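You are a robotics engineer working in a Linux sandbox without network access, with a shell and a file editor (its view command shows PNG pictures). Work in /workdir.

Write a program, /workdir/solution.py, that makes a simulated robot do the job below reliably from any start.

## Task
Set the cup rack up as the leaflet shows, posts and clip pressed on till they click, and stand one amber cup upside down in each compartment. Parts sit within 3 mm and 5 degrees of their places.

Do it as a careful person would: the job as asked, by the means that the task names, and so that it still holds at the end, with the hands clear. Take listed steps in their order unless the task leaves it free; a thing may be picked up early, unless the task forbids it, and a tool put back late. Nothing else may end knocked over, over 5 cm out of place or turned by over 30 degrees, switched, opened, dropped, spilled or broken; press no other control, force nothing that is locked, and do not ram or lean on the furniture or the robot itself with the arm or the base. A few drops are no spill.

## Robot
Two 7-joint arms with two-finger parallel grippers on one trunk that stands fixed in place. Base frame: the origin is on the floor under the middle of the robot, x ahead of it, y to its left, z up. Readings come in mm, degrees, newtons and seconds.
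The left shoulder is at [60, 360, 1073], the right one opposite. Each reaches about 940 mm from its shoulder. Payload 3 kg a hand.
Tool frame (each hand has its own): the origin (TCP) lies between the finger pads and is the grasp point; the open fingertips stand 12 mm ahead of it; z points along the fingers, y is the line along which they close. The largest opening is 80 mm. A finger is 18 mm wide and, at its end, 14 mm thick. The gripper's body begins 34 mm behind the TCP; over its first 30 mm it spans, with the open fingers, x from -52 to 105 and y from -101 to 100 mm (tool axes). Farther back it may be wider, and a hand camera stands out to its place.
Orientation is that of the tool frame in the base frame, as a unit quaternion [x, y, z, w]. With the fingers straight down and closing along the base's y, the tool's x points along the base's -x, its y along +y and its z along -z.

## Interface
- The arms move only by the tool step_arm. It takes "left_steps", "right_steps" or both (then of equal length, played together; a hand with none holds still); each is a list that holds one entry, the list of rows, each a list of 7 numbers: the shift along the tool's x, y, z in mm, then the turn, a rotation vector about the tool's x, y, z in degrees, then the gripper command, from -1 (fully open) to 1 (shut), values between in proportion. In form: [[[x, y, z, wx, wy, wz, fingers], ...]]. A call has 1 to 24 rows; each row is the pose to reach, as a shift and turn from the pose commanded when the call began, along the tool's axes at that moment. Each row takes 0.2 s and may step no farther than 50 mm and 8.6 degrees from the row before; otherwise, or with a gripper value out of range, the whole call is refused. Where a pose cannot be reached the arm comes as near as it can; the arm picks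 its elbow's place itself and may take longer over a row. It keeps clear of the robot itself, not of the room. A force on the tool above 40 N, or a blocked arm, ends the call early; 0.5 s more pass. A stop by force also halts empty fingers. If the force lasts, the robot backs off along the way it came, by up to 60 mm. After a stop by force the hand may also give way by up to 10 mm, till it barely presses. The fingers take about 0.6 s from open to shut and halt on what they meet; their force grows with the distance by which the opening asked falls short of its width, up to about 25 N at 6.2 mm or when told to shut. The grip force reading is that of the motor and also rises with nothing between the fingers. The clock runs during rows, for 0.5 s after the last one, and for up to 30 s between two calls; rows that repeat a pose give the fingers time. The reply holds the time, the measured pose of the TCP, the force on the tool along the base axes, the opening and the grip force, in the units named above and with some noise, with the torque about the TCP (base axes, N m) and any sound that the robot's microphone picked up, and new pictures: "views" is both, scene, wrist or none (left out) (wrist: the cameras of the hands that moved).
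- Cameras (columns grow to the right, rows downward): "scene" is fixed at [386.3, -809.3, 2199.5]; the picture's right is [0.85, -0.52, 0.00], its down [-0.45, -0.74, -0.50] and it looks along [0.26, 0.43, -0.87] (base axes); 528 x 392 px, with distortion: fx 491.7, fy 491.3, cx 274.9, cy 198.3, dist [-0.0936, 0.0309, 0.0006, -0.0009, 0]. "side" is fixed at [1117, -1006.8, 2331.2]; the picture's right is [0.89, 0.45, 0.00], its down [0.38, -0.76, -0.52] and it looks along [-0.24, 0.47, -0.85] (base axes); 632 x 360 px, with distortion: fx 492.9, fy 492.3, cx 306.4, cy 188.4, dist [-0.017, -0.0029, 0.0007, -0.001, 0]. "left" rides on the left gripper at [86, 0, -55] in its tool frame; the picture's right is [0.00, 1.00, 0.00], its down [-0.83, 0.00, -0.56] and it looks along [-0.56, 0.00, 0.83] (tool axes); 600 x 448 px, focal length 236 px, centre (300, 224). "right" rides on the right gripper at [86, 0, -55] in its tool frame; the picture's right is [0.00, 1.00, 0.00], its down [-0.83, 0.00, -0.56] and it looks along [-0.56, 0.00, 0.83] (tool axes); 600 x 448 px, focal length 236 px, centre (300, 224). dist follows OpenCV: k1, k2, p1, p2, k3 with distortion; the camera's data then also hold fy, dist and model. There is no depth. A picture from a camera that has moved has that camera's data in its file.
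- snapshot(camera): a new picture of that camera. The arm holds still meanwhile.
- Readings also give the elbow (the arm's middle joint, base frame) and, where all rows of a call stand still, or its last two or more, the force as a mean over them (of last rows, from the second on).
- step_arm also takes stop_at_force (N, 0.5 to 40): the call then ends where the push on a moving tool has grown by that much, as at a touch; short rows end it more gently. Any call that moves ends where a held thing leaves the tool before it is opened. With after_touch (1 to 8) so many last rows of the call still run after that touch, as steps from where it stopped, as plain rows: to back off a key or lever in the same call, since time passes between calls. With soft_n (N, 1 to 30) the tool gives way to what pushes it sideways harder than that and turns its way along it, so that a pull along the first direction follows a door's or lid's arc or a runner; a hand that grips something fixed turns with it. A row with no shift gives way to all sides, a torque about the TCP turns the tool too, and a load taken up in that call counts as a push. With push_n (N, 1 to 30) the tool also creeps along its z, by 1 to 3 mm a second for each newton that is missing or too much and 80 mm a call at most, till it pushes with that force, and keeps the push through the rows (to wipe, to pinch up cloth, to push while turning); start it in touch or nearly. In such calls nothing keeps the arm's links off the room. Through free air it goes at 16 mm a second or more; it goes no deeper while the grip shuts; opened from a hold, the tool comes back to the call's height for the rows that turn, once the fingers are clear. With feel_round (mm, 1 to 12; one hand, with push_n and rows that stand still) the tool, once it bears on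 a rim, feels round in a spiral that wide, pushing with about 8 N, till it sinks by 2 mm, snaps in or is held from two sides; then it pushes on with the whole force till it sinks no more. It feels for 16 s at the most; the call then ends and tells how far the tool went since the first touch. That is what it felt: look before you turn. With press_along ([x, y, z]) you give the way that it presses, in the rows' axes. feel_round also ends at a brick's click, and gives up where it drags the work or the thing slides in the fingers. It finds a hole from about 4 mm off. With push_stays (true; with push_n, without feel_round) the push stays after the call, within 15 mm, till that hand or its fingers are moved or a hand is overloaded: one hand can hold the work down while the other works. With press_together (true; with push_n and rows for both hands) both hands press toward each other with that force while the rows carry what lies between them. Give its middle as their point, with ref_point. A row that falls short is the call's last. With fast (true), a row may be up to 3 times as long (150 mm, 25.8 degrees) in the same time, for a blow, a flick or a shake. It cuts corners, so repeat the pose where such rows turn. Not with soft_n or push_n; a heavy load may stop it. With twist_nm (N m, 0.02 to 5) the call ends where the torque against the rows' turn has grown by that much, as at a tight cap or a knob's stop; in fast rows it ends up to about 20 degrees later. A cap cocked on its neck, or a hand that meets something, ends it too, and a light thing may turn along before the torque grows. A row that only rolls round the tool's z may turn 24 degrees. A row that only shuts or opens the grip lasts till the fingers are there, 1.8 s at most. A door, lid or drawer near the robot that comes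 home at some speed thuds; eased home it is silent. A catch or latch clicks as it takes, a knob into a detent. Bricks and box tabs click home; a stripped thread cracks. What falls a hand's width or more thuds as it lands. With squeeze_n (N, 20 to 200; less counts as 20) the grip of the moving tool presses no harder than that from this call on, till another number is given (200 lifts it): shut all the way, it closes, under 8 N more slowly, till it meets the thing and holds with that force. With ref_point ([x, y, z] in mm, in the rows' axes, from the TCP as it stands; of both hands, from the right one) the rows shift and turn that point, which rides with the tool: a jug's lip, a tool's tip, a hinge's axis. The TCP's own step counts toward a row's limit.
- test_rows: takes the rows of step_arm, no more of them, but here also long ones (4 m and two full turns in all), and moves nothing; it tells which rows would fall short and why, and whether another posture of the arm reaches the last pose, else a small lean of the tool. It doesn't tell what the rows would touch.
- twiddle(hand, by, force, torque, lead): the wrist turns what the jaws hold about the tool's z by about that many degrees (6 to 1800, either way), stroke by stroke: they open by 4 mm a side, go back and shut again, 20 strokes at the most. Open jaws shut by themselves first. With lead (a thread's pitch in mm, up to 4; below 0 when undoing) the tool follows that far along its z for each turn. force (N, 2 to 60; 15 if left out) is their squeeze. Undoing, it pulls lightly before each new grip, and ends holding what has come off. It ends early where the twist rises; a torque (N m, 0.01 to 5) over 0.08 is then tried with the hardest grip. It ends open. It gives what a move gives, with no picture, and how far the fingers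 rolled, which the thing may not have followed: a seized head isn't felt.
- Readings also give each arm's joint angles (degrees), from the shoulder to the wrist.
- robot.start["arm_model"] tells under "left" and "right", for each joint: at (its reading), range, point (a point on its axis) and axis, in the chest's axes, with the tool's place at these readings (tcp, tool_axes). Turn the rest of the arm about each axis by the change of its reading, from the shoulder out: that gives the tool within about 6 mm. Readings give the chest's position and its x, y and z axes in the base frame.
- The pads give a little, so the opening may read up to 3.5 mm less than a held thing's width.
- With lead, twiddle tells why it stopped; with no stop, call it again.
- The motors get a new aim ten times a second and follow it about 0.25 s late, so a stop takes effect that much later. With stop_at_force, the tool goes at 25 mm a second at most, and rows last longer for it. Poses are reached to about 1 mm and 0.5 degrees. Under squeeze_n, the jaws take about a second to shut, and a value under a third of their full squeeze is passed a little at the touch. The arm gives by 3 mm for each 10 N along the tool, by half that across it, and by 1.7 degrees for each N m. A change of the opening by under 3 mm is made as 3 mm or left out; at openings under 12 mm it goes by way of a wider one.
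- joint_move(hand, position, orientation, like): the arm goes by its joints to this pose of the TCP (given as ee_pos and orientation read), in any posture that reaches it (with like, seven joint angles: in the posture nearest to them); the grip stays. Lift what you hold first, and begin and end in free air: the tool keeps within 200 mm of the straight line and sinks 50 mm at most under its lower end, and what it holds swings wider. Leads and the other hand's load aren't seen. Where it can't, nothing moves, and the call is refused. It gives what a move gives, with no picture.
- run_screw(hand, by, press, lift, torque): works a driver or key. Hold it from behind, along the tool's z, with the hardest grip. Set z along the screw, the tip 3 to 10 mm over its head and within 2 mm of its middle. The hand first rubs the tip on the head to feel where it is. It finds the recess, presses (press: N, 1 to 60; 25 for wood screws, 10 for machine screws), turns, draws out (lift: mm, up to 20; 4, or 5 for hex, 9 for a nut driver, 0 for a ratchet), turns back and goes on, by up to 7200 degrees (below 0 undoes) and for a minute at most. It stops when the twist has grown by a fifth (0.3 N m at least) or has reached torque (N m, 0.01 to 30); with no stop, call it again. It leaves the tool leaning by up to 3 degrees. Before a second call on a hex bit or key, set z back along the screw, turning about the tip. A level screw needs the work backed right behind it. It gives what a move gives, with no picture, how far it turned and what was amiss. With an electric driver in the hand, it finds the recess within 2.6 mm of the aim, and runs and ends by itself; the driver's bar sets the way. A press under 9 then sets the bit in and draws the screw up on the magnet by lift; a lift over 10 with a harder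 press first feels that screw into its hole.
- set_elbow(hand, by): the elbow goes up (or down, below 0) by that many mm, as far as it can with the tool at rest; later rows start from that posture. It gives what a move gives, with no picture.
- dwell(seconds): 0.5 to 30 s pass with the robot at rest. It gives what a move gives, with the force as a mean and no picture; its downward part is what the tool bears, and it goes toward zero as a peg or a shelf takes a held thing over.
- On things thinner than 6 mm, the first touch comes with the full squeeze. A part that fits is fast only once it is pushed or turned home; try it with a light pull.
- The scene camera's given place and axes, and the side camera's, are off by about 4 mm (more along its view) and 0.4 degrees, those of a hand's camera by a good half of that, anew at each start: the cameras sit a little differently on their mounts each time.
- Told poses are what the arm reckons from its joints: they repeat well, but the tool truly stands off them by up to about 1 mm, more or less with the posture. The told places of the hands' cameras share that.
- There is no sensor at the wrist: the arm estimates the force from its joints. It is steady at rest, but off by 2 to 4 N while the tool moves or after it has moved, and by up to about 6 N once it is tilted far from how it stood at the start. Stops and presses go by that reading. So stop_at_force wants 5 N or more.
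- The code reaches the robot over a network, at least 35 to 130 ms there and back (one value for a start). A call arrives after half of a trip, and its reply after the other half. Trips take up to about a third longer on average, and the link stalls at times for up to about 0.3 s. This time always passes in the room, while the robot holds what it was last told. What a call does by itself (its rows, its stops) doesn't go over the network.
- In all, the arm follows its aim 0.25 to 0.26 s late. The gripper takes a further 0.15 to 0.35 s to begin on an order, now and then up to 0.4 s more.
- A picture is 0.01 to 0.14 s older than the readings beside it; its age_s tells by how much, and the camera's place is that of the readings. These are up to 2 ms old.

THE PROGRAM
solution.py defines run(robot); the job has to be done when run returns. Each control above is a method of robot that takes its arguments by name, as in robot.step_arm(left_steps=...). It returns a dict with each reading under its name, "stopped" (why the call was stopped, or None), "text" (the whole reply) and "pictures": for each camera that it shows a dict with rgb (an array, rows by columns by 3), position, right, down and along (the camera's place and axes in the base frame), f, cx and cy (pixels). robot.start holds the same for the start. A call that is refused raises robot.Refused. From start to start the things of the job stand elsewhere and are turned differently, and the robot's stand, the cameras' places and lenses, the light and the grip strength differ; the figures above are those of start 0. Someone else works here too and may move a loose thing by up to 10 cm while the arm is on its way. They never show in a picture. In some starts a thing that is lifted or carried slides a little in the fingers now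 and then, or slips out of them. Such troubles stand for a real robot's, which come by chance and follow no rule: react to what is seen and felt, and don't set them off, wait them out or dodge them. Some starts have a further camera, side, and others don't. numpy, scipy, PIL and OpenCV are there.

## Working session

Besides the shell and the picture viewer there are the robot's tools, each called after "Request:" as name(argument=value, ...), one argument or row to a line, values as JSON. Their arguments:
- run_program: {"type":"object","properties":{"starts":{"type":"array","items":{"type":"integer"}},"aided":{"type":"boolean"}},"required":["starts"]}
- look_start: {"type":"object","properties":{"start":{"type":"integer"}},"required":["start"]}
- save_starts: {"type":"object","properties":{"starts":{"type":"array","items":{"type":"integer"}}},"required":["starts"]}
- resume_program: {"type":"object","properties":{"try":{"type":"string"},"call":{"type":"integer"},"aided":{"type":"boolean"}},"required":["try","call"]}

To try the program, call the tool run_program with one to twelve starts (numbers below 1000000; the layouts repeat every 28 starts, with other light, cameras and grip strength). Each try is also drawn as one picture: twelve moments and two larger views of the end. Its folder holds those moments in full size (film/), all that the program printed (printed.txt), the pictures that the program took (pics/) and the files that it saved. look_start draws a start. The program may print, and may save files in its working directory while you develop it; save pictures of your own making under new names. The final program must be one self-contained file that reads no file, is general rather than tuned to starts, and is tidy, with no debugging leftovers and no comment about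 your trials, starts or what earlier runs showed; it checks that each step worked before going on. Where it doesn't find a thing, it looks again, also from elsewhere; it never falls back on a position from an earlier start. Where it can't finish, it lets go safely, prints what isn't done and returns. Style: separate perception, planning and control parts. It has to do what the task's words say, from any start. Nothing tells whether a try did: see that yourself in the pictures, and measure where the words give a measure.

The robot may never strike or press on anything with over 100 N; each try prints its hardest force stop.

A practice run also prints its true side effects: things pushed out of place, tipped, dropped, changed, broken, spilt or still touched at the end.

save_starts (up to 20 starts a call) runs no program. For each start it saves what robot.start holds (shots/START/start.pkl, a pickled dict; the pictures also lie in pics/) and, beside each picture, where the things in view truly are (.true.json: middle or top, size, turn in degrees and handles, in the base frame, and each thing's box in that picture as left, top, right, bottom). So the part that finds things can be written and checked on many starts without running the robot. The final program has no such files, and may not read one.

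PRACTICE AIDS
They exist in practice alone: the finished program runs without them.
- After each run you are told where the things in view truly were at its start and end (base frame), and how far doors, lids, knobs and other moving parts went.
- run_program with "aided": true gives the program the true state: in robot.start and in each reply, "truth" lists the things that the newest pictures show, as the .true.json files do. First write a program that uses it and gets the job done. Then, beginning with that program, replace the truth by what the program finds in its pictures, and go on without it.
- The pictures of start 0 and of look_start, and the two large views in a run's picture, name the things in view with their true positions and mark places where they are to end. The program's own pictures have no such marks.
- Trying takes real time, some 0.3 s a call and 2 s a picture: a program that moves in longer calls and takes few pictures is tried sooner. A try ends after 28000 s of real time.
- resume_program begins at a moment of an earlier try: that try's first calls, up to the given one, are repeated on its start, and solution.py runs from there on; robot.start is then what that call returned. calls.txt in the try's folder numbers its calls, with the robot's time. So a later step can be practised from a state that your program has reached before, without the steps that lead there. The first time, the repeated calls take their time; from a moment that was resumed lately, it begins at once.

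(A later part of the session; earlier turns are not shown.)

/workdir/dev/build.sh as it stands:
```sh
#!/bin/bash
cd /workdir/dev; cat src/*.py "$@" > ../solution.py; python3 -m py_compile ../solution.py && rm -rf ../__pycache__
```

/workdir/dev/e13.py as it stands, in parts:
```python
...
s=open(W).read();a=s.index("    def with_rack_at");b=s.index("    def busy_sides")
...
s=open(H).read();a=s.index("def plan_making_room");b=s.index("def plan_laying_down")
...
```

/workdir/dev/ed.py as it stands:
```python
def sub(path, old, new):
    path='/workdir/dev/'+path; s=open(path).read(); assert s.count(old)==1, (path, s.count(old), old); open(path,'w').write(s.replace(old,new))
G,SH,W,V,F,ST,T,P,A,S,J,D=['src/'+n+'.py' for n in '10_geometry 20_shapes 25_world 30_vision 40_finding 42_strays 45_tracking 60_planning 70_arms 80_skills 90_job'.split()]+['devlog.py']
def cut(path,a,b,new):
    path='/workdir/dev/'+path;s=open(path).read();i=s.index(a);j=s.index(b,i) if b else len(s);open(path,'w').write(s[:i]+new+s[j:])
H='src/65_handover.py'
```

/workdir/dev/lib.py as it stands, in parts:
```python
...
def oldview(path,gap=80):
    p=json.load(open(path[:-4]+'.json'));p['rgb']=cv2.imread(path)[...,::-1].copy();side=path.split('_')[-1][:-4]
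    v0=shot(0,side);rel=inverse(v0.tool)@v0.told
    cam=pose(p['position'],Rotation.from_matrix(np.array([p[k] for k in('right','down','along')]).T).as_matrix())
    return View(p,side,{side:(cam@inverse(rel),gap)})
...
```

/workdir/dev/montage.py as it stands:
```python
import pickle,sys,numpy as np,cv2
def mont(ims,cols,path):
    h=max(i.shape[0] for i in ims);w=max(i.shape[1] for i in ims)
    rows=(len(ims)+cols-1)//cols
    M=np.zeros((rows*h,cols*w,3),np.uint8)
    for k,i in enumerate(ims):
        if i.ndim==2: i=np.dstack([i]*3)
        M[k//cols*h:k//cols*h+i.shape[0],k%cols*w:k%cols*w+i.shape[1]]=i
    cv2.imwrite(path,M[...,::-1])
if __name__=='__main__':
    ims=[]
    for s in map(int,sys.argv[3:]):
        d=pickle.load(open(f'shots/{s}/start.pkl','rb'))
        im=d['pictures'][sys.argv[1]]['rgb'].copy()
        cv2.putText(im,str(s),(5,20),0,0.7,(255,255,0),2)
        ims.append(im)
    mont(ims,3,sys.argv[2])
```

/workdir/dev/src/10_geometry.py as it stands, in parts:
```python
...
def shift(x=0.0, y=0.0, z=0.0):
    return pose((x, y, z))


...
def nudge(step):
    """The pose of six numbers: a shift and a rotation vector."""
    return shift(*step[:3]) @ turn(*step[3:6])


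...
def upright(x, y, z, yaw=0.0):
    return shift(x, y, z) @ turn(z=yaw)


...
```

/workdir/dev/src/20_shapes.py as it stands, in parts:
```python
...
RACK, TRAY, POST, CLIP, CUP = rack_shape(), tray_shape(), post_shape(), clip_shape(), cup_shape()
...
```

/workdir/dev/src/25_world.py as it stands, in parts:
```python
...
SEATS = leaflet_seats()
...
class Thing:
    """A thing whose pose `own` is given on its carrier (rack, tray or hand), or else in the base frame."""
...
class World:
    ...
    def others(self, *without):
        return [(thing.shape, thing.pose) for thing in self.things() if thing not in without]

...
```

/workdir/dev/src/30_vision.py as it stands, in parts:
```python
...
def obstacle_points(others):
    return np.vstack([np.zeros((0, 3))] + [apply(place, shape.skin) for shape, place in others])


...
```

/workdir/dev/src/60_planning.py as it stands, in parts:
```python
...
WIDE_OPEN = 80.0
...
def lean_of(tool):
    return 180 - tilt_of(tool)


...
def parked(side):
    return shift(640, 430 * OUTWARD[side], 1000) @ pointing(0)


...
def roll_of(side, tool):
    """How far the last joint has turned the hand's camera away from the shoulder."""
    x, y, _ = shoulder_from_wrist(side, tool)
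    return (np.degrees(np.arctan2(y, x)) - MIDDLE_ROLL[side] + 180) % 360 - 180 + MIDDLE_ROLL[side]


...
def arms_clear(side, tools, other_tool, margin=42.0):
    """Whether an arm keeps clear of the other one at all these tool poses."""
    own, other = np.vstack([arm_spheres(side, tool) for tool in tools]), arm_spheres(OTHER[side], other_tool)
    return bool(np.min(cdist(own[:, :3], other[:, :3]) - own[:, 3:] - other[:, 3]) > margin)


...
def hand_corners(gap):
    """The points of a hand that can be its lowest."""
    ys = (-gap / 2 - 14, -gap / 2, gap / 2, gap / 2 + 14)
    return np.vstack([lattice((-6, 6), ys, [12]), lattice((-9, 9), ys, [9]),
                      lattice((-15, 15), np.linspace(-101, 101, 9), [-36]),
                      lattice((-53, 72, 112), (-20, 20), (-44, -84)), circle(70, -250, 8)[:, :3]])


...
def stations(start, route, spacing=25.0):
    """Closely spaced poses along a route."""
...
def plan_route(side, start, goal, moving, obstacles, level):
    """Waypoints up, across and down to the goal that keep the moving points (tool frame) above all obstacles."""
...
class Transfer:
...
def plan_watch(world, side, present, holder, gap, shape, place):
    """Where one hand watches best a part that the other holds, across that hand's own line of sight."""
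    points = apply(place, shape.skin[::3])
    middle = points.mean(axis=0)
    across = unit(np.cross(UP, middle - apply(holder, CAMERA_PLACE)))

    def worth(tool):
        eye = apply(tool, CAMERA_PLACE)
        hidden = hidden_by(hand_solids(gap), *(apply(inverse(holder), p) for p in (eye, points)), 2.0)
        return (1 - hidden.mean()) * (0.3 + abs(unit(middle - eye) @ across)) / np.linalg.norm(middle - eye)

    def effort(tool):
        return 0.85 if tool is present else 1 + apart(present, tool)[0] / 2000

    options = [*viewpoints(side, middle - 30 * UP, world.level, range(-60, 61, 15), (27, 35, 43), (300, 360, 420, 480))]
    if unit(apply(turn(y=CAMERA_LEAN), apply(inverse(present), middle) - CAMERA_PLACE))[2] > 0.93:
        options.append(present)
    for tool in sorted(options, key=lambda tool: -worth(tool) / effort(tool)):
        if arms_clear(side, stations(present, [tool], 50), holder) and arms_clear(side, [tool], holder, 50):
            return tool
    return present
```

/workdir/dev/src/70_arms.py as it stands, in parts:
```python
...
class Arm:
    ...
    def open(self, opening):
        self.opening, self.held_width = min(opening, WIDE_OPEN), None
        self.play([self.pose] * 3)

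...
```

```bash
cd /workdir/dev; cat > t29.py <<'EOF'
from lib import *
d='/workdir/runs/030_start124'
fs=sorted(glob.glob(d+'/pics/*_left.png')+glob.glob(d+'/pics/*_right.png'),key=lambda f:int(f.split('/')[-1].split('_')[0]))
calls=[l.split() for l in open(d+'/calls.txt')]
snaps=[c for c in calls if c[3]=='snapshot']
fs=[f for f in fs if not f.split('/')[-1].startswith('000')]
print(len(fs),len(snaps))
for f,c in zip(fs,snaps):
    if 215<int(c[0])<310:
        v=oldview(f);print(c[0],c[1],f.split('/')[-1],v.tool[:3,3].round(),'lean %.0f roll %.0f'%(lean_of(v.tool),roll_of(v.side if hasattr(v,'side') else f.split('_')[-1][:-4],v.tool)))
print(' '.join(f'{c[0]}:{c[1]}{c[3][:2]}' for c in calls[235:305]))
EOF
python3 t29.py
```

```text
125 125
216 417.2 252_left.png [709. 175. 988.] lean 29 roll -65
220 429.0 257_right.png [ 770. -126.  883.] lean 1 roll 12
221 429.1 258_left.png [709. 175. 988.] lean 29 roll -65
223 436.5 260_right.png [ 774. -421.  880.] lean 0 roll -25
229 449.2 267_right.png [ 771. -211.  895.] lean 0 roll -12
230 449.3 268_left.png [747.   7. 986.] lean 29 roll -63
234 458.7 272_right.png [ 771. -210.  885.] lean 0 roll -12
235 458.8 273_left.png [747.   7. 986.] lean 29 roll -63
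238 466.1 276_right.png [ 692. -421.  881.] lean 0 roll -25
246 480.2 285_right.png [ 637. -135.  994.] lean 9 roll -11
248 482.6 287_right.png [ 673. -178.  993.] lean 9 roll 48
250 500.6 290_left.png [732. 223. 992.] lean 9 roll -11
252 503.0 292_left.png [737. 170. 992.] lean 9 roll 48
254 507.7 294_right.png [ 731. -387.  992.] lean 9 roll -11
256 510.1 296_right.png [ 746. -440.  993.] lean 9 roll 48
258 513.1 298_right.png [ 692. -383.  882.] lean 0 roll 16
266 531.3 307_right.png [642. -99. 992.] lean 9 roll -48
268 533.8 309_right.png [ 645. -154.  993.] lean 9 roll 10
273 552.1 314_right.png [ 638. -115.  991.] lean 9 roll -32
275 554.7 317_right.png [ 659. -169.  993.] lean 9 roll 32
280 572.5 322_right.png [ 638. -135.  992.] lean 9 roll -11
282 574.9 324_right.png [ 672. -178.  993.] lean 9 roll 48
287 593.3 330_right.png [ 642. -100.  993.] lean 9 roll -48
289 595.8 332_right.png [ 646. -154.  993.] lean 9 roll 10
292 613.1 335_right.png [697. -37. 895.] lean 0 roll 4
293 613.2 336_left.png [705. 182. 989.] lean 29 roll -82
297 622.6 341_right.png [697. -38. 884.] lean 0 roll 4
298 622.7 342_left.png [705. 182. 989.] lean 29 roll -82
300 631.3 344_right.png [ 692. -505.  883.] lean 0 roll -2
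307 646.3 351_right.png [ 696. -125.  895.] lean 0 roll 10
308 646.4 352_left.png [613.  77. 987.] lean 29 roll -47
236:463.4st 237:466.1st 238:466.1sn 239:470.1st 240:471.7st 241:473.4st 242:475.5st 243:476.7st 244:478.2st 245:480.2st 246:480.2sn 247:482.6st 248:482.6sn 249:500.5st 250:500.6sn 251:502.9st 252:503.0sn 253:507.7st 254:507.7sn 255:510.1st 256:510.1sn 257:513.0st 258:513.1sn 259:516.3st 260:518.6st 261:520.3st 262:525.7st 263:526.9st 264:528.1st 265:531.3st 266:531.3sn 267:533.7st 268:533.8sn 269:547.1st 270:548.4st 271:549.5st 272:552.1st 273:552.1sn 274:554.7st 275:554.7sn 276:567.6st 277:568.9st 278:570.0st 279:572.4st 280:572.5sn 281:574.8st 282:574.9sn 283:587.9st 284:589.2st 285:590.3st 286:593.3st 287:593.3sn 288:595.7st 289:595.8sn 290:608.4st 291:613.1st 292:613.1sn 293:613.2sn 294:618.9st 295:620.8st 296:622.6st 297:622.6sn 298:622.7sn 299:631.2st 300:631.3sn 301:634.5st 302:636.6st 303:638.3st 304:641.6st 305:644.6st
```

```bash
cd /workdir/dev; cat mock.py; cat devlog.py; grep -l "each other's way" ../runs/*/printed.txt; grep -l -E "STOP.*40|over 40|above 40" ../runs/*/log.txt | head
```

```text
from lib import *
import lib
class Mock:
    class Refused(Exception): pass
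    def __init__(s,n):
        s.start=pickle.load(open(f'/workdir/shots/{n}/start.pkl','rb'));s.t=0;s.calls=0;s.looks=0;s.minspare=999
        s.T={h:pose(s.start[h+'_ee_pos'],Rotation.from_quat(s.start[h+'_orientation']).as_matrix()) for h in SHOULDERS};s.gap={h:80. for h in SHOULDERS};s.width=0;s.shut={}
    def step_arm(s,left_steps=None,right_steps=None,**kw):
        for h,st in(('left',left_steps),('right',right_steps)):
            if st:
                assert len(st[0])<=24;prev=np.eye(4)
                for r in st[0]:
                    d,a=apart(prev,nudge(r));assert d<=50 and a<=8.6,(d,a);prev=nudge(r)
                    s.minspare=min(s.minspare,spare_reach(h,s.T[h]@prev))
                    if not arms_clear(h,[s.T[h]@prev],s.T[OTHER[h]],-10): s.clash=True
                s.T[h]=s.T[h]@prev;g=(1-r[6])*40;s.gap[h]=g if g>0 else s.gap[h] if s.shut.get(h) else s.width;s.shut[h]=g<=0;s.t+=.2*len(st[0])+.6
        s.calls+=1;r=dict(stopped=None,heard='snap',time=s.t)
        for h in SHOULDERS: r.update({h+'_ee_pos':s.T[h][:3,3],h+'_orientation':Rotation.from_matrix(s.T[h][:3,:3]).as_quat(),h+'_finger_gap':s.gap[h],h+'_wrist_force':[0,0,0],h+'_joint angles':[0]*7})
        return r
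def go(n,drack=(0,0,0),dtray=(0,0,0),verbose=True):
    R=Mock(n);tr=truth(n);R.clash=False;plans=[]
    def survey(w):
        W=w.world;W.level=740.5;g=lambda nm:[t for t in tr if t['name']==nm]
        r=g('cup rack')[0];W.rack=Thing(RACK,upright(*r['centre'][:2],W.level,(r['yaw']+180)%180-90)@upright(*drack[:2],0,drack[2]))
        ds=g('long divider')+g('short divider');d=min(ds,key=lambda t:t['centre'][0])
        W.tray=Thing(TRAY,upright(*d['centre'][:2],W.level,(d['yaw']+180)%180-90)@shift(38)@upright(*dtray[:2],0,dtray[2]))
        W.parts=[Thing(CUP,shift(775+80*i,-420+84*j,750.5)) for i in(-1,0,1) for j in(-1,0,1)]+[Thing(s,o,W.tray) for s,o in TRAY_STANDS]
    Worker.survey=survey;Arm.look=lambda s:setattr(R,'looks',R.looks+1)
    for f in 'track_before_taking track_carrier find_carrier track_together track_part track_passed'.split(): setattr(lib,f,lambda *a,**k:True)
    lib.forget_missing=lib.find_standing_parts=lambda *a,**k:None
    def take(w,t): R.width=t.grasp.width-1;plans.append(f'{t.side[0].upper()}{t.cost:.0f}');return _take(w,t)
    Worker.take=take;t=time.time();J=Job(R);J.work()
    print(n,'t',round(R.t),R.calls,R.looks,'spare',round(R.minspare,1),'CLASH'*R.clash,'cpu',round(time.time()-t),*plans)
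_take=Worker.take
if __name__=='__main__':
    for n in map(int,sys.argv[1:]): go(n)


# ---- development logging ----
import pickle as _pk, time as _tm, sys as _sys, os as _os, traceback as _tb
np.set_printoptions(precision=1,suppress=True,linewidth=200)
_st={'n':0,'t0':_tm.time()}
def dbg(*a):
    with open('log.txt','a') as f: print(*[round(float(x),2) if isinstance(x,(float,np.floating)) else x for x in a],file=f)
def _where():
    f=_sys._getframe(2);n=[]
    while f and f.f_code.co_name!='run':
        if f.f_code.co_name not in('play','move','<listcomp>','wrapped','fill','look_from'): n.append(f.f_code.co_name)
        f=f.f_back
    return '/'.join(n[:2][::-1])
_call=Arms.call
def _c(self,control,**kw):
    r=_call(self,control,**kw);_st['n']+=1;_st['text']=r.get('text')
    side='left' if 'left_steps' in kw or kw.get('hand')=='left' else 'right';a=self[side]
    dbg(f"#{_st['n']} t{r['time']:.0f} w{_tm.time()-_st['t0']:.0f} {_where()} {side[0].upper()}",a.pose[:3,3],'g',a.gap,'F',a.force,'j',*[int(x) for x in r[side+'_joint angles'][:3]],'HEARD '+r['heard'] if r.get('heard') else '',(r['stopped'] or '')[15:130].split(';')[0],*[l for l in r['text'].split('\n') if 'out of reach' in l])
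    return r
Arms.call=_c
def _l(self):
    r=self.arms.robot.snapshot(camera=self.side)
    v=View(r["pictures"][self.side],self.side,{a.side:(a.pose,a.gap) for a in self.arms.values()},self.mount,self.gains)
    _st['n']+=1;v.n=_st['n'];v.truth=r.get('truth')
    _os.makedirs('views',exist_ok=True)
    w=_st.get('world');tag=lambda c: None if c is None else getattr(c,'side',None) or c.shape.name
    _pk.dump(dict(raw=cv2.imencode('.png',v.raw)[1],told=v.told,f=v.focal,side=v.side,hands=v.hands,mount=self.mount,gains=self.gains,truth=r.get('truth'),level=w.level,
        things=[(t.shape.name,t.pose) for t in w.things()],tags=[(tag(t.carrier),t.seat and t.seat.name) for t in w.things()]),open(f"views/{_st['n']:03d}.pkl",'wb'))
    dbg(f"#{_st['n']} look {self.side[0].upper()} {_where()}")
    return v
Arm.look=_l
_winit=World.__init__
def _wi(self,*a,**k): _winit(self,*a,**k);_st.setdefault('world',self)
World.__init__=_wi
def _after(name,show):
    f=globals().get(name)
    if f is None: return
    def wrapped(*a,**k):
        t=_tm.process_time();r=f(*a,**k);_st['cpu']=_tm.process_time()-t;show(r,*a,**k);return r
    globals()[name]=wrapped
_after('confirmed',lambda r,views,shape,place,fit,others,*a:dbg('   ','ok' if r else 'NO',shape.name,place[:3,3],round(yaw_of(place),1),'d',fit.unknowns,'s',fit.support,fit.edges,'c',*colour_share(views,shape,place,others)))
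_after('plan_transfer',lambda r,*a,**k:dbg('   plan',*((r.side,'cost',r.cost,'lean',180-tilt_of(r.leave),'roll',roll_of(r.side,r.take),roll_of(r.side,r.leave),'spare',spare_reach(r.side,r.take),spare_reach(r.side,r.leave)) if r else ['none']),'cpu',_st['cpu']))
_after('calibrate_mount',lambda r,*a:dbg('   mount',as_step(r[0]),as_step(r[1])))
_after('shift_of_mount',lambda r,*a:dbg('   mount0',as_step(r)))
def _ti(self,*a): Exception.__init__(self,*a);dbg('TROUBLE',*a);(('short' in a[0]) or a[0][0]!='t' or 'row' in a[0]) and dbg('TEXT',repr(_st.get('text')))
Trouble.__init__=_ti
_fill=Worker.fill
def _f(self,seat,*a): dbg('==',seat.name);return _fill(self,seat,*a)
Worker.fill=_f;_f.__code__=_f.__code__.replace(co_name='fill')
_holds=Seat.holds
def _h(self,own,slack=0.0):
    r=_holds(self,own,slack);e=as_step(inverse(nearest_like(self.shape,self.place,own))@own)
    if np.linalg.norm(e[:3])<25: dbg('    sits' if r else '    OFF',self.name,(own-self.place)[:3,3],e[3:])
    return r
Seat.holds=_h
_att=Job.attempt
def _a(self,words,action):
    if not words.endswith(('cup','post','divider','clip')): dbg('==',words)
    return _att(self,words,action)
Job.attempt=_a
_run=run
def run(robot):
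    try: _run(robot)
    except Exception: dbg(_tb.format_exc());raise
    finally: print('calls',_st['n'],'wall',round(_tm.time()-_st['t0']))
_gs=StraySearch.guesses
def _g(self,*a):
    r=_gs(self,*a);dbg('   guesses',self.shape.name,[getattr(v,'n',0) for v in self.views],*[f'{apply(g,self.shape.height/2*UP)} t{tilt_of(g):.0f}' for g in r[:2]]);return r
StraySearch.guesses=_g
_fd=StraySearch.find
def _fi(self,*a):
    r=_fd(self,*a);m=r is not None and apply(r,self.shape.height/2*UP)
    dbg('   FOUND',self.shape.name,[v.n for v in self.views],*(['none'] if r is None else [m,f't{tilt_of(r):.0f}','true',*{str((t['centre'],t['tilt'])) for v in self.views for t in v.truth or [] if np.linalg.norm(t['centre']-m)<30}]));return r
StraySearch.find=_fi
_after('plan_rescue',lambda r,*a:dbg('   rescue',*((r.side,r.take[:3,3],'lean',lean_of(r.take),'w',r.grasp.width,r.grasp.slack,r.grasp.skew) if r else ['none']),'cpu',_st['cpu']))
../runs/015_start41/printed.txt
../runs/018_start40/printed.txt
../runs/030_start124/printed.txt
```

```bash
cd /workdir/dev; cat > t30.py <<'EOF'
from lib import *
d='/workdir/runs/030_start124/pics/'
H=oldview(d+'335_right.png').tool
W=World(level=740.5);W.rack=Thing(RACK,upright(697,-123,740.5));W.tray=Thing(TRAY,upright(788,204,740.5,-5))
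W.parts=[Thing(s.shape,s.place,W.rack,s) for s in SEATS[:15]]
cup=Thing(CUP,shift(697,-37,812.5));W.parts.append(cup)
rng=np.random.default_rng(0)
for name,P in [('overview',oldview(d+'292_left.png').tool)]+[('parked',parked('left')@nudge(rng.normal(0,[1,1,1,.2,.2,.2]))) for _ in range(8)]:
    T=plan_watch(W,'left',P,H,46,CUP,cup.pose)
    R=plan_route('left',P,T,hand_corners(80.),obstacle_points(W.others()),W.level)
    m=lambda tools:next((x for x in np.arange(80,-50,-.5) if arms_clear('left',tools,H,x)),None)
    print(name,T[:3,3],round(roll_of('left',T)),'same' if T is P else '',len(R),'straight',m(stations(P,[T],50)),'route',m(stations(P,R,50)))
EOF
python3 t30.py; grep -B6 "each other's way" ../runs/018_start40/log.txt | head -20; grep -B6 "each other's way" ../runs/015_start41/log.txt | head -10
```

```text
overview [704.52 181.75 987.16] -82  2 straight 55.0 route 42.5
parked [594.16 156.12 987.16] -48  1 straight 80.0 route 80.0
parked [594.16 156.12 987.16] -48  1 straight 80.0 route 80.0
parked [594.16 156.12 987.16] -48  1 straight 80.0 route 80.0
parked [594.16 156.12 987.16] -48  1 straight 80.0 route 80.0
parked [594.16 156.12 987.16] -48  1 straight 80.0 route 80.0
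parked [594.16 156.12 987.16] -48  1 straight 80.0 route 80.0
parked [594.16 156.12 987.16] -48  1 straight 80.0 route 80.0
parked [594.16 156.12 987.16] -48  1 straight 80.0 route 80.0
#618 t1425 w1694 hand_over/feel L [677.  -95.1 960.6] g 61.6 F [-0.4 -1.1  1.8] j 53 36 -20  
#619 t1427 w1696 grip/open L [677.2 -95.  960.8] g 46.5 F [-0.5 -1.4  2.2] j 53 36 -20  
#620 t1428 w1698 hand_over/open R [ 702.8 -142.9  920.5] g 65.8 F [-0.8  2.2 -0.7] j 22 44 -20  
#621 t1431 w1701 attempt/hand_over R [ 743.5 -230.1 1008.3] g 65.8 F [ 0.1  2.2 -0.5] j 13 46 -23  
== near left cup
#622 t1435 w1706 attempt/go L [623.8 -35.9 894.4] g 46.5 F [ 1.2 -0.5  1.5] j 65 50 -42  
TROUBLE the arms are in each other's way
#562 t1231 w1495 stand_by/go L [ 619.5 -114.8  987.5] g 47.6 F [-0.1  0.4 -1.4] j 72 54 -55  
#563 look L review_carrier/overviews
    ok rack [ 695.4 -122.9  740.3] 0.2 d [-1.3  1.1 -0.4  0.2  0.1  0.5] s 0.45 4231 c 0.78 0.59
== near middle cup
#564 t1244 w1518 attempt/go L [ 620.3 -119.5  939.2] g 47.6 F [ 0.7 -1.5  0.7] j 72 53 -47  
#565 t1247 w1522 attempt/go L [ 620.8 -123.5  894.1] g 47.6 F [-1.8  1.1 -0.4] j 81 55 -47  
TROUBLE the arms are in each other's way
```

```bash
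cd /workdir/dev; cp -r src old/src_030; python3 - <<'EOF'
from ed import *
sub(P,"""    for tool in sorted(options, key=lambda tool: -worth(tool) / effort(tool)):
        if arms_clear(side, stations(present, [tool], 50), holder) and arms_clear(side, [tool], holder, 50):
            return tool
    return present
""","""    obstacles = obstacle_points(world.others())
    for tool in sorted(options, key=lambda tool: -worth(tool) / effort(tool)):
        if arms_clear(side, [tool], holder, 50):
            route = plan_route(side, present, tool, hand_corners(WIDE_OPEN), obstacles, world.level)
            if arms_clear(side, stations(present, route, 50), holder):
                return tool
    return present
""")
EOF
OMP_NUM_THREADS=1 python3 mock.py 0 1 2; ./build.sh devlog.py; diff -r old/src_030 src
```

```text
The rack is set up and filled.
0 t 508 201 100 spare 16.2  cpu 8 R1 L-1 R12 L1 L9 L7 L8 R2 L5 L0 L3 L1 R2 R1 R1 R1 R1 R1 R4 R4 R4
The rack is set up and filled.
1 t 520 202 100 spare 18.8  cpu 8 R1 L-1 L15 L1 L9 L4 L7 R7 L5 L0 L3 L1 R2 R1 R1 R1 R1 R1 R4 R4 R4
The rack is set up and filled.
2 t 506 201 100 spare 18.8  cpu 8 R1 L-1 L15 L1 L9 L5 L8 R5 L5 L0 L3 L1 R2 R1 R1 R1 R1 R1 R4 R4 R4
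diff -r old/src_030/60_planning.py src/60_planning.py
313a314
>     obstacles = obstacle_points(world.others())
315,316c316,319
<         if arms_clear(side, stations(present, [tool], 50), holder) and arms_clear(side, [tool], holder, 50):
<             return tool
---
>         if arms_clear(side, [tool], holder, 50):
>             route = plan_route(side, present, tool, hand_corners(WIDE_OPEN), obstacles, world.level)
>             if arms_clear(side, stations(present, route, 50), holder):
>                 return tool
```

Request:
run_program(
  starts=[121,124],
  aided=true,
)

```text
start 121: the program ran to its end; ended at 672 s after 300 calls; force stops 0; side effects: cup rack post on the floor; picture: runs/031_start121/film.png
truly, at the start (base frame, mm): cup rack middle [813.0, -128.0, 771.0], turned -83.0 degrees; long divider middle [731.0, 194.0, 770.0], turned -80.0 degrees; long divider middle [778.0, 203.0, 770.0], turned -80.0 degrees; short divider middle [826.0, 211.0, 770.0], turned -80.0 degrees; short divider middle [873.0, 219.0, 770.0], turned -80.0 degrees; amber cup middle [855.0, -336.0, 796.0], turned -90.0 degrees; amber cup middle [855.0, -420.0, 796.0], turned -90.0 degrees; amber cup middle [855.0, -504.0, 796.0], turned -90.0 degrees; amber cup middle [775.0, -336.0, 796.0], turned -90.0 degrees; amber cup middle [775.0, -420.0, 796.0], turned -90.0 degrees; amber cup middle [775.0, -504.0, 796.0], turned -90.0 degrees; amber cup middle [695.0, -336.0, 796.0], turned -90.0 degrees; amber cup middle [695.0, -420.0, 796.0], turned -90.0 degrees; amber cup middle [695.0, -504.0, 796.0], turned -90.0 degrees; stacking post middle [651.0, 294.0, 778.0], turned -80.0 degrees; stacking post middle [659.0, 245.0, 778.0],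 turned -80.0 degrees
truly, at the end (base frame, mm): cup rack middle [811.0, -125.0, 771.0], turned -91.0 degrees; long divider middle [847.0, -125.0, 768.0], turned -91.0 degrees; long divider middle [775.0, -124.0, 768.0], turned -91.0 degrees; short divider middle [810.0, -167.0, 768.0], turned 179.0 degrees; short divider middle [811.0, -82.0, 768.0], turned 0.0 degrees; amber cup middle [855.0, -336.0, 796.0], turned -90.0 degrees; amber cup middle [855.0, -420.0, 796.0], turned -90.0 degrees; amber cup middle [855.0, -504.0, 796.0], turned -90.0 degrees; amber cup middle [775.0, -336.0, 796.0], turned -90.0 degrees; amber cup middle [775.0, -420.0, 796.0], turned -90.0 degrees; amber cup middle [775.0, -504.0, 796.0], turned -90.0 degrees; amber cup middle [695.0, -336.0, 796.0], turned -90.0 degrees; amber cup middle [695.0, -420.0, 796.0], turned -90.0 degrees; amber cup middle [695.0, -504.0, 796.0], turned -90.0 degrees; stacking post middle [707.0, 1.0, 821.0], turned -105.0 degrees; stacking post middle [860.0, 365.0, 9.0], turned -125.0 degrees
near left post: the load slipped in the left hand
near right post: no post is in sight and within reach
near right post: no post is in sight and within reach
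near right post: no post is in sight and within reach
near right post: no post is in sight and within reach
near right post: no post is in sight and within reach
near right post: no post is in sight and within reach
Not done: near right post; clip; far left cup; far middle cup; far right cup; middle left cup; middle middle cup; middle right cup; near left cup; near middle cup; near right cup
calls 300 wall 996

start 124: the program ran to its end; ended at 709 s after 339 calls; force stops 0; side effects: none; picture: runs/031_start124/film.png
truly, at the start (base frame, mm): cup rack middle [762.0, -115.0, 771.0], turned -87.0 degrees; long divider middle [750.0, 207.0, 770.0], turned -95.0 degrees; long divider middle [798.0, 203.0, 770.0], turned -95.0 degrees; short divider middle [846.0, 198.0, 770.0], turned -95.0 degrees; short divider middle [893.0, 194.0, 770.0], turned -95.0 degrees; amber cup middle [855.0, -336.0, 796.0], turned -90.0 degrees; amber cup middle [855.0, -420.0, 796.0], turned -90.0 degrees; amber cup middle [855.0, -504.0, 796.0], turned -90.0 degrees; amber cup middle [775.0, -336.0, 796.0], turned -90.0 degrees; amber cup middle [775.0, -420.0, 796.0], turned -90.0 degrees; amber cup middle [775.0, -504.0, 796.0], turned -90.0 degrees; amber cup middle [695.0, -336.0, 796.0], turned -90.0 degrees; amber cup middle [695.0, -420.0, 796.0], turned -90.0 degrees; amber cup middle [695.0, -504.0, 796.0], turned -90.0 degrees; stacking post middle [699.0, 325.0, 778.0], turned -95.0 degrees; stacking post middle [694.0, 275.0, 778.0], turned -95.0 degrees
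truly, at the end (base frame, mm): cup rack middle [760.0, -122.0, 771.0], turned -89.0 degrees; long divider middle [723.0, -122.0, 768.0], turned -89.0 degrees; long divider middle [796.0, -122.0, 768.0], turned -89.0 degrees; short divider middle [760.0, -165.0, 768.0], turned -179.0 degrees; short divider middle [759.0, -79.0, 768.0], turned 1.0 degrees; amber cup middle [685.0, -36.0, 792.0], turned -74.0 degrees; amber cup middle [687.0, -123.0, 792.0], turned -45.0 degrees; amber cup middle [687.0, -209.0, 792.0], turned -60.0 degrees; amber cup middle [832.0, -34.0, 792.0], turned -89.0 degrees; amber cup middle [833.0, -207.0, 792.0], turned -30.0 degrees; amber cup middle [760.0, -208.0, 792.0], turned -105.0 degrees; amber cup middle [833.0, -121.0, 792.0], turned -90.0 degrees; amber cup middle [759.0, -36.0, 792.0], turned -44.0 degrees; amber cup middle [758.0, -122.0, 792.0], turned -45.0 degrees; stacking post middle [656.0, -248.0, 821.0], turned -135.0 degrees; stacking post middle [653.0, 2.0, 821.0], turned -165.0 degrees
The rack is set up and filled.
calls 339 wall 1159
```

```bash
cd /workdir/dev; grep -n -m1 -B14 -A12 "TROUBLE" ../runs/031_start121/log.txt | cut -c1-210; grep -n "HEARD" ../runs/031_start121/log.txt | cut -c1-170; ./build.sh; cmp <(cat src/*.py) ../solution.py && echo "solution.py = clean build"; grep -n -E "pickle|dbg|truth|[^._a-z]open\(" ../solution.py; awk 'length>120' ../solution.py
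```

```text
227-#136 look R let_go/both_views
228-    ok rack [ 696.2 -121.9  739.9] -0.8 d [ 0.7  0.2 -0.1  0.1  0.1 -0.2] s 0.53 1137 c 0.86 0.41
229-    ok rack [ 698.4 -121.6  739.6] -0.2 d [ 3.   0.5 -0.4  0.   0.2  0.4] s 0.49 1903 c 0.96 0.62
230-    ok post [802.8   1.6 791.5] 14.7 d [-0.1  0.1  0.6  0.  -0.   0. ] s 0.47 176 c 1.0 1.0
231-   plan left cost 0.33 lean 0.11 roll -27.31 2.92 spare 191.0 165.31 cpu 0.01
232-#137 t279 w437 take/go L [660.1 248.4 849.5] g 33.1 F [-0.4 -0.2 -1.1] j 21 29 -11  
233-#138 look L fetch/take
234-    ok tray [767.3 198.  740.4] 7.1 d [-0.2 -1.   0.4 -0.   0.2 -0. ] s 0.51 545 c 1.0 0.8
235-    ok post [660.5 247.1 748.7] 7.1 d [-0.  -0.1  0.  -0.  -0.   0. ] s 0.49 91 c 1.0 1.0
236-#139 t282 w441 lower_fingers/feel L [661.4 246.9 799.2] g 33.1 F [ 1.2 -1.1  0.2] j 20 35 -9  
237-#140 t284 w444 grip/open L [661.4 246.9 799.2] g 16.8 F [ 1.3 -1.3  0.1] j 20 35 -9  
238-#141 t286 w446 fetch/rise L [661.2 247.7 823.7] g 16.8 F [ 1.9  0.  -0.6] j 20 32 -10  
239-== near left post
240-#142 t288 w449 attempt/go L [630.6 138.1 867. ] g 0.0 F [-0.6 -0.6 -1. ] j 30 27 -9  9 (left hand): the held thing left the tool
241:TROUBLE the load slipped in the left hand
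242-== looking again
243-#143 t289 w450 back_off/open L [630.7 138.2 867. ] g 0.0 F [ 1.6  0.1 -0.8] j 29 27 -8 HEARD thud 
244-#144 t291 w451 back_off/open L [630.6 138.2 867. ] g 11.9 F [ 1.6  0.2 -0.9] j 29 27 -8 HEARD thud 
245-#145 t292 w453 back_off/rise L [630.6 138.4 905.5] g 11.9 F [ 1.7 -1.3  0. ] j 30 23 -9  
246-#146 t295 w456 stand_by/go R [ 638.2 -132.7  992.2] g 79.5 F [-2.6  0.2 -0.5] j 16 21 5  
247-#147 look R review_carrier/overviews
248-#148 t298 w459 stand_by/go R [ 672.2 -175.7  991.7] g 79.5 F [-0.5  1.3  0.4] j 10 23 9  
249-#149 look R review_carrier/overviews
250-    ok rack [ 698.4 -122.5  739.6] -0.3 d [ 2.2 -0.6 -0.3 -0.1 -0.   0.5] s 0.5 4374 c 0.96 0.97
251-    ok clip [682.5  84.8 748.6] 7.1 d [ 1.8  0.1 -0.2  0.   0.   0. ] s 0.37 243 c 0.67 1.0
252-    ok cup [ 857.5 -420.4  748.4] 0.0 d [ 1.9 -1.1  0.   0.  -0.   0. ] s 0.42 161 c 0.98 0.88
253-    ok cup [ 857.6 -335.7  747.8] -0.0 d [ 1.4 -1.1 -0.1 -0.  -0.  -0. ] s 0.43 188 c 0.93 0.97
194:#113 t241 w375 attempt/press R [ 803.6 -247.7  839.9] g 18.0 F [-8.4  0.  23.4] j 12 48 -5 HEARD snap 
222:#131 t269 w424 attempt/press L [802.5   1.4 841.2] g 17.1 F [-4.9  2.9 19.8] j 30 61 -8 HEARD snap 
243:#143 t289 w450 back_off/open L [630.7 138.2 867. ] g 0.0 F [ 1.6  0.1 -0.8] j 29 27 -8 HEARD thud 
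244:#144 t291 w451 back_off/open L [630.6 138.2 867. ] g 11.9 F [ 1.6  0.2 -0.9] j 29 27 -8 HEARD thud 
330:#183 t379 w581 attempt/press L [594.1   1.8 841.4] g 16.8 F [-5.8  5.8 20.1] j 43 34 -9 HEARD snap 
solution.py = clean build
1820:    def open(self, opening):
```

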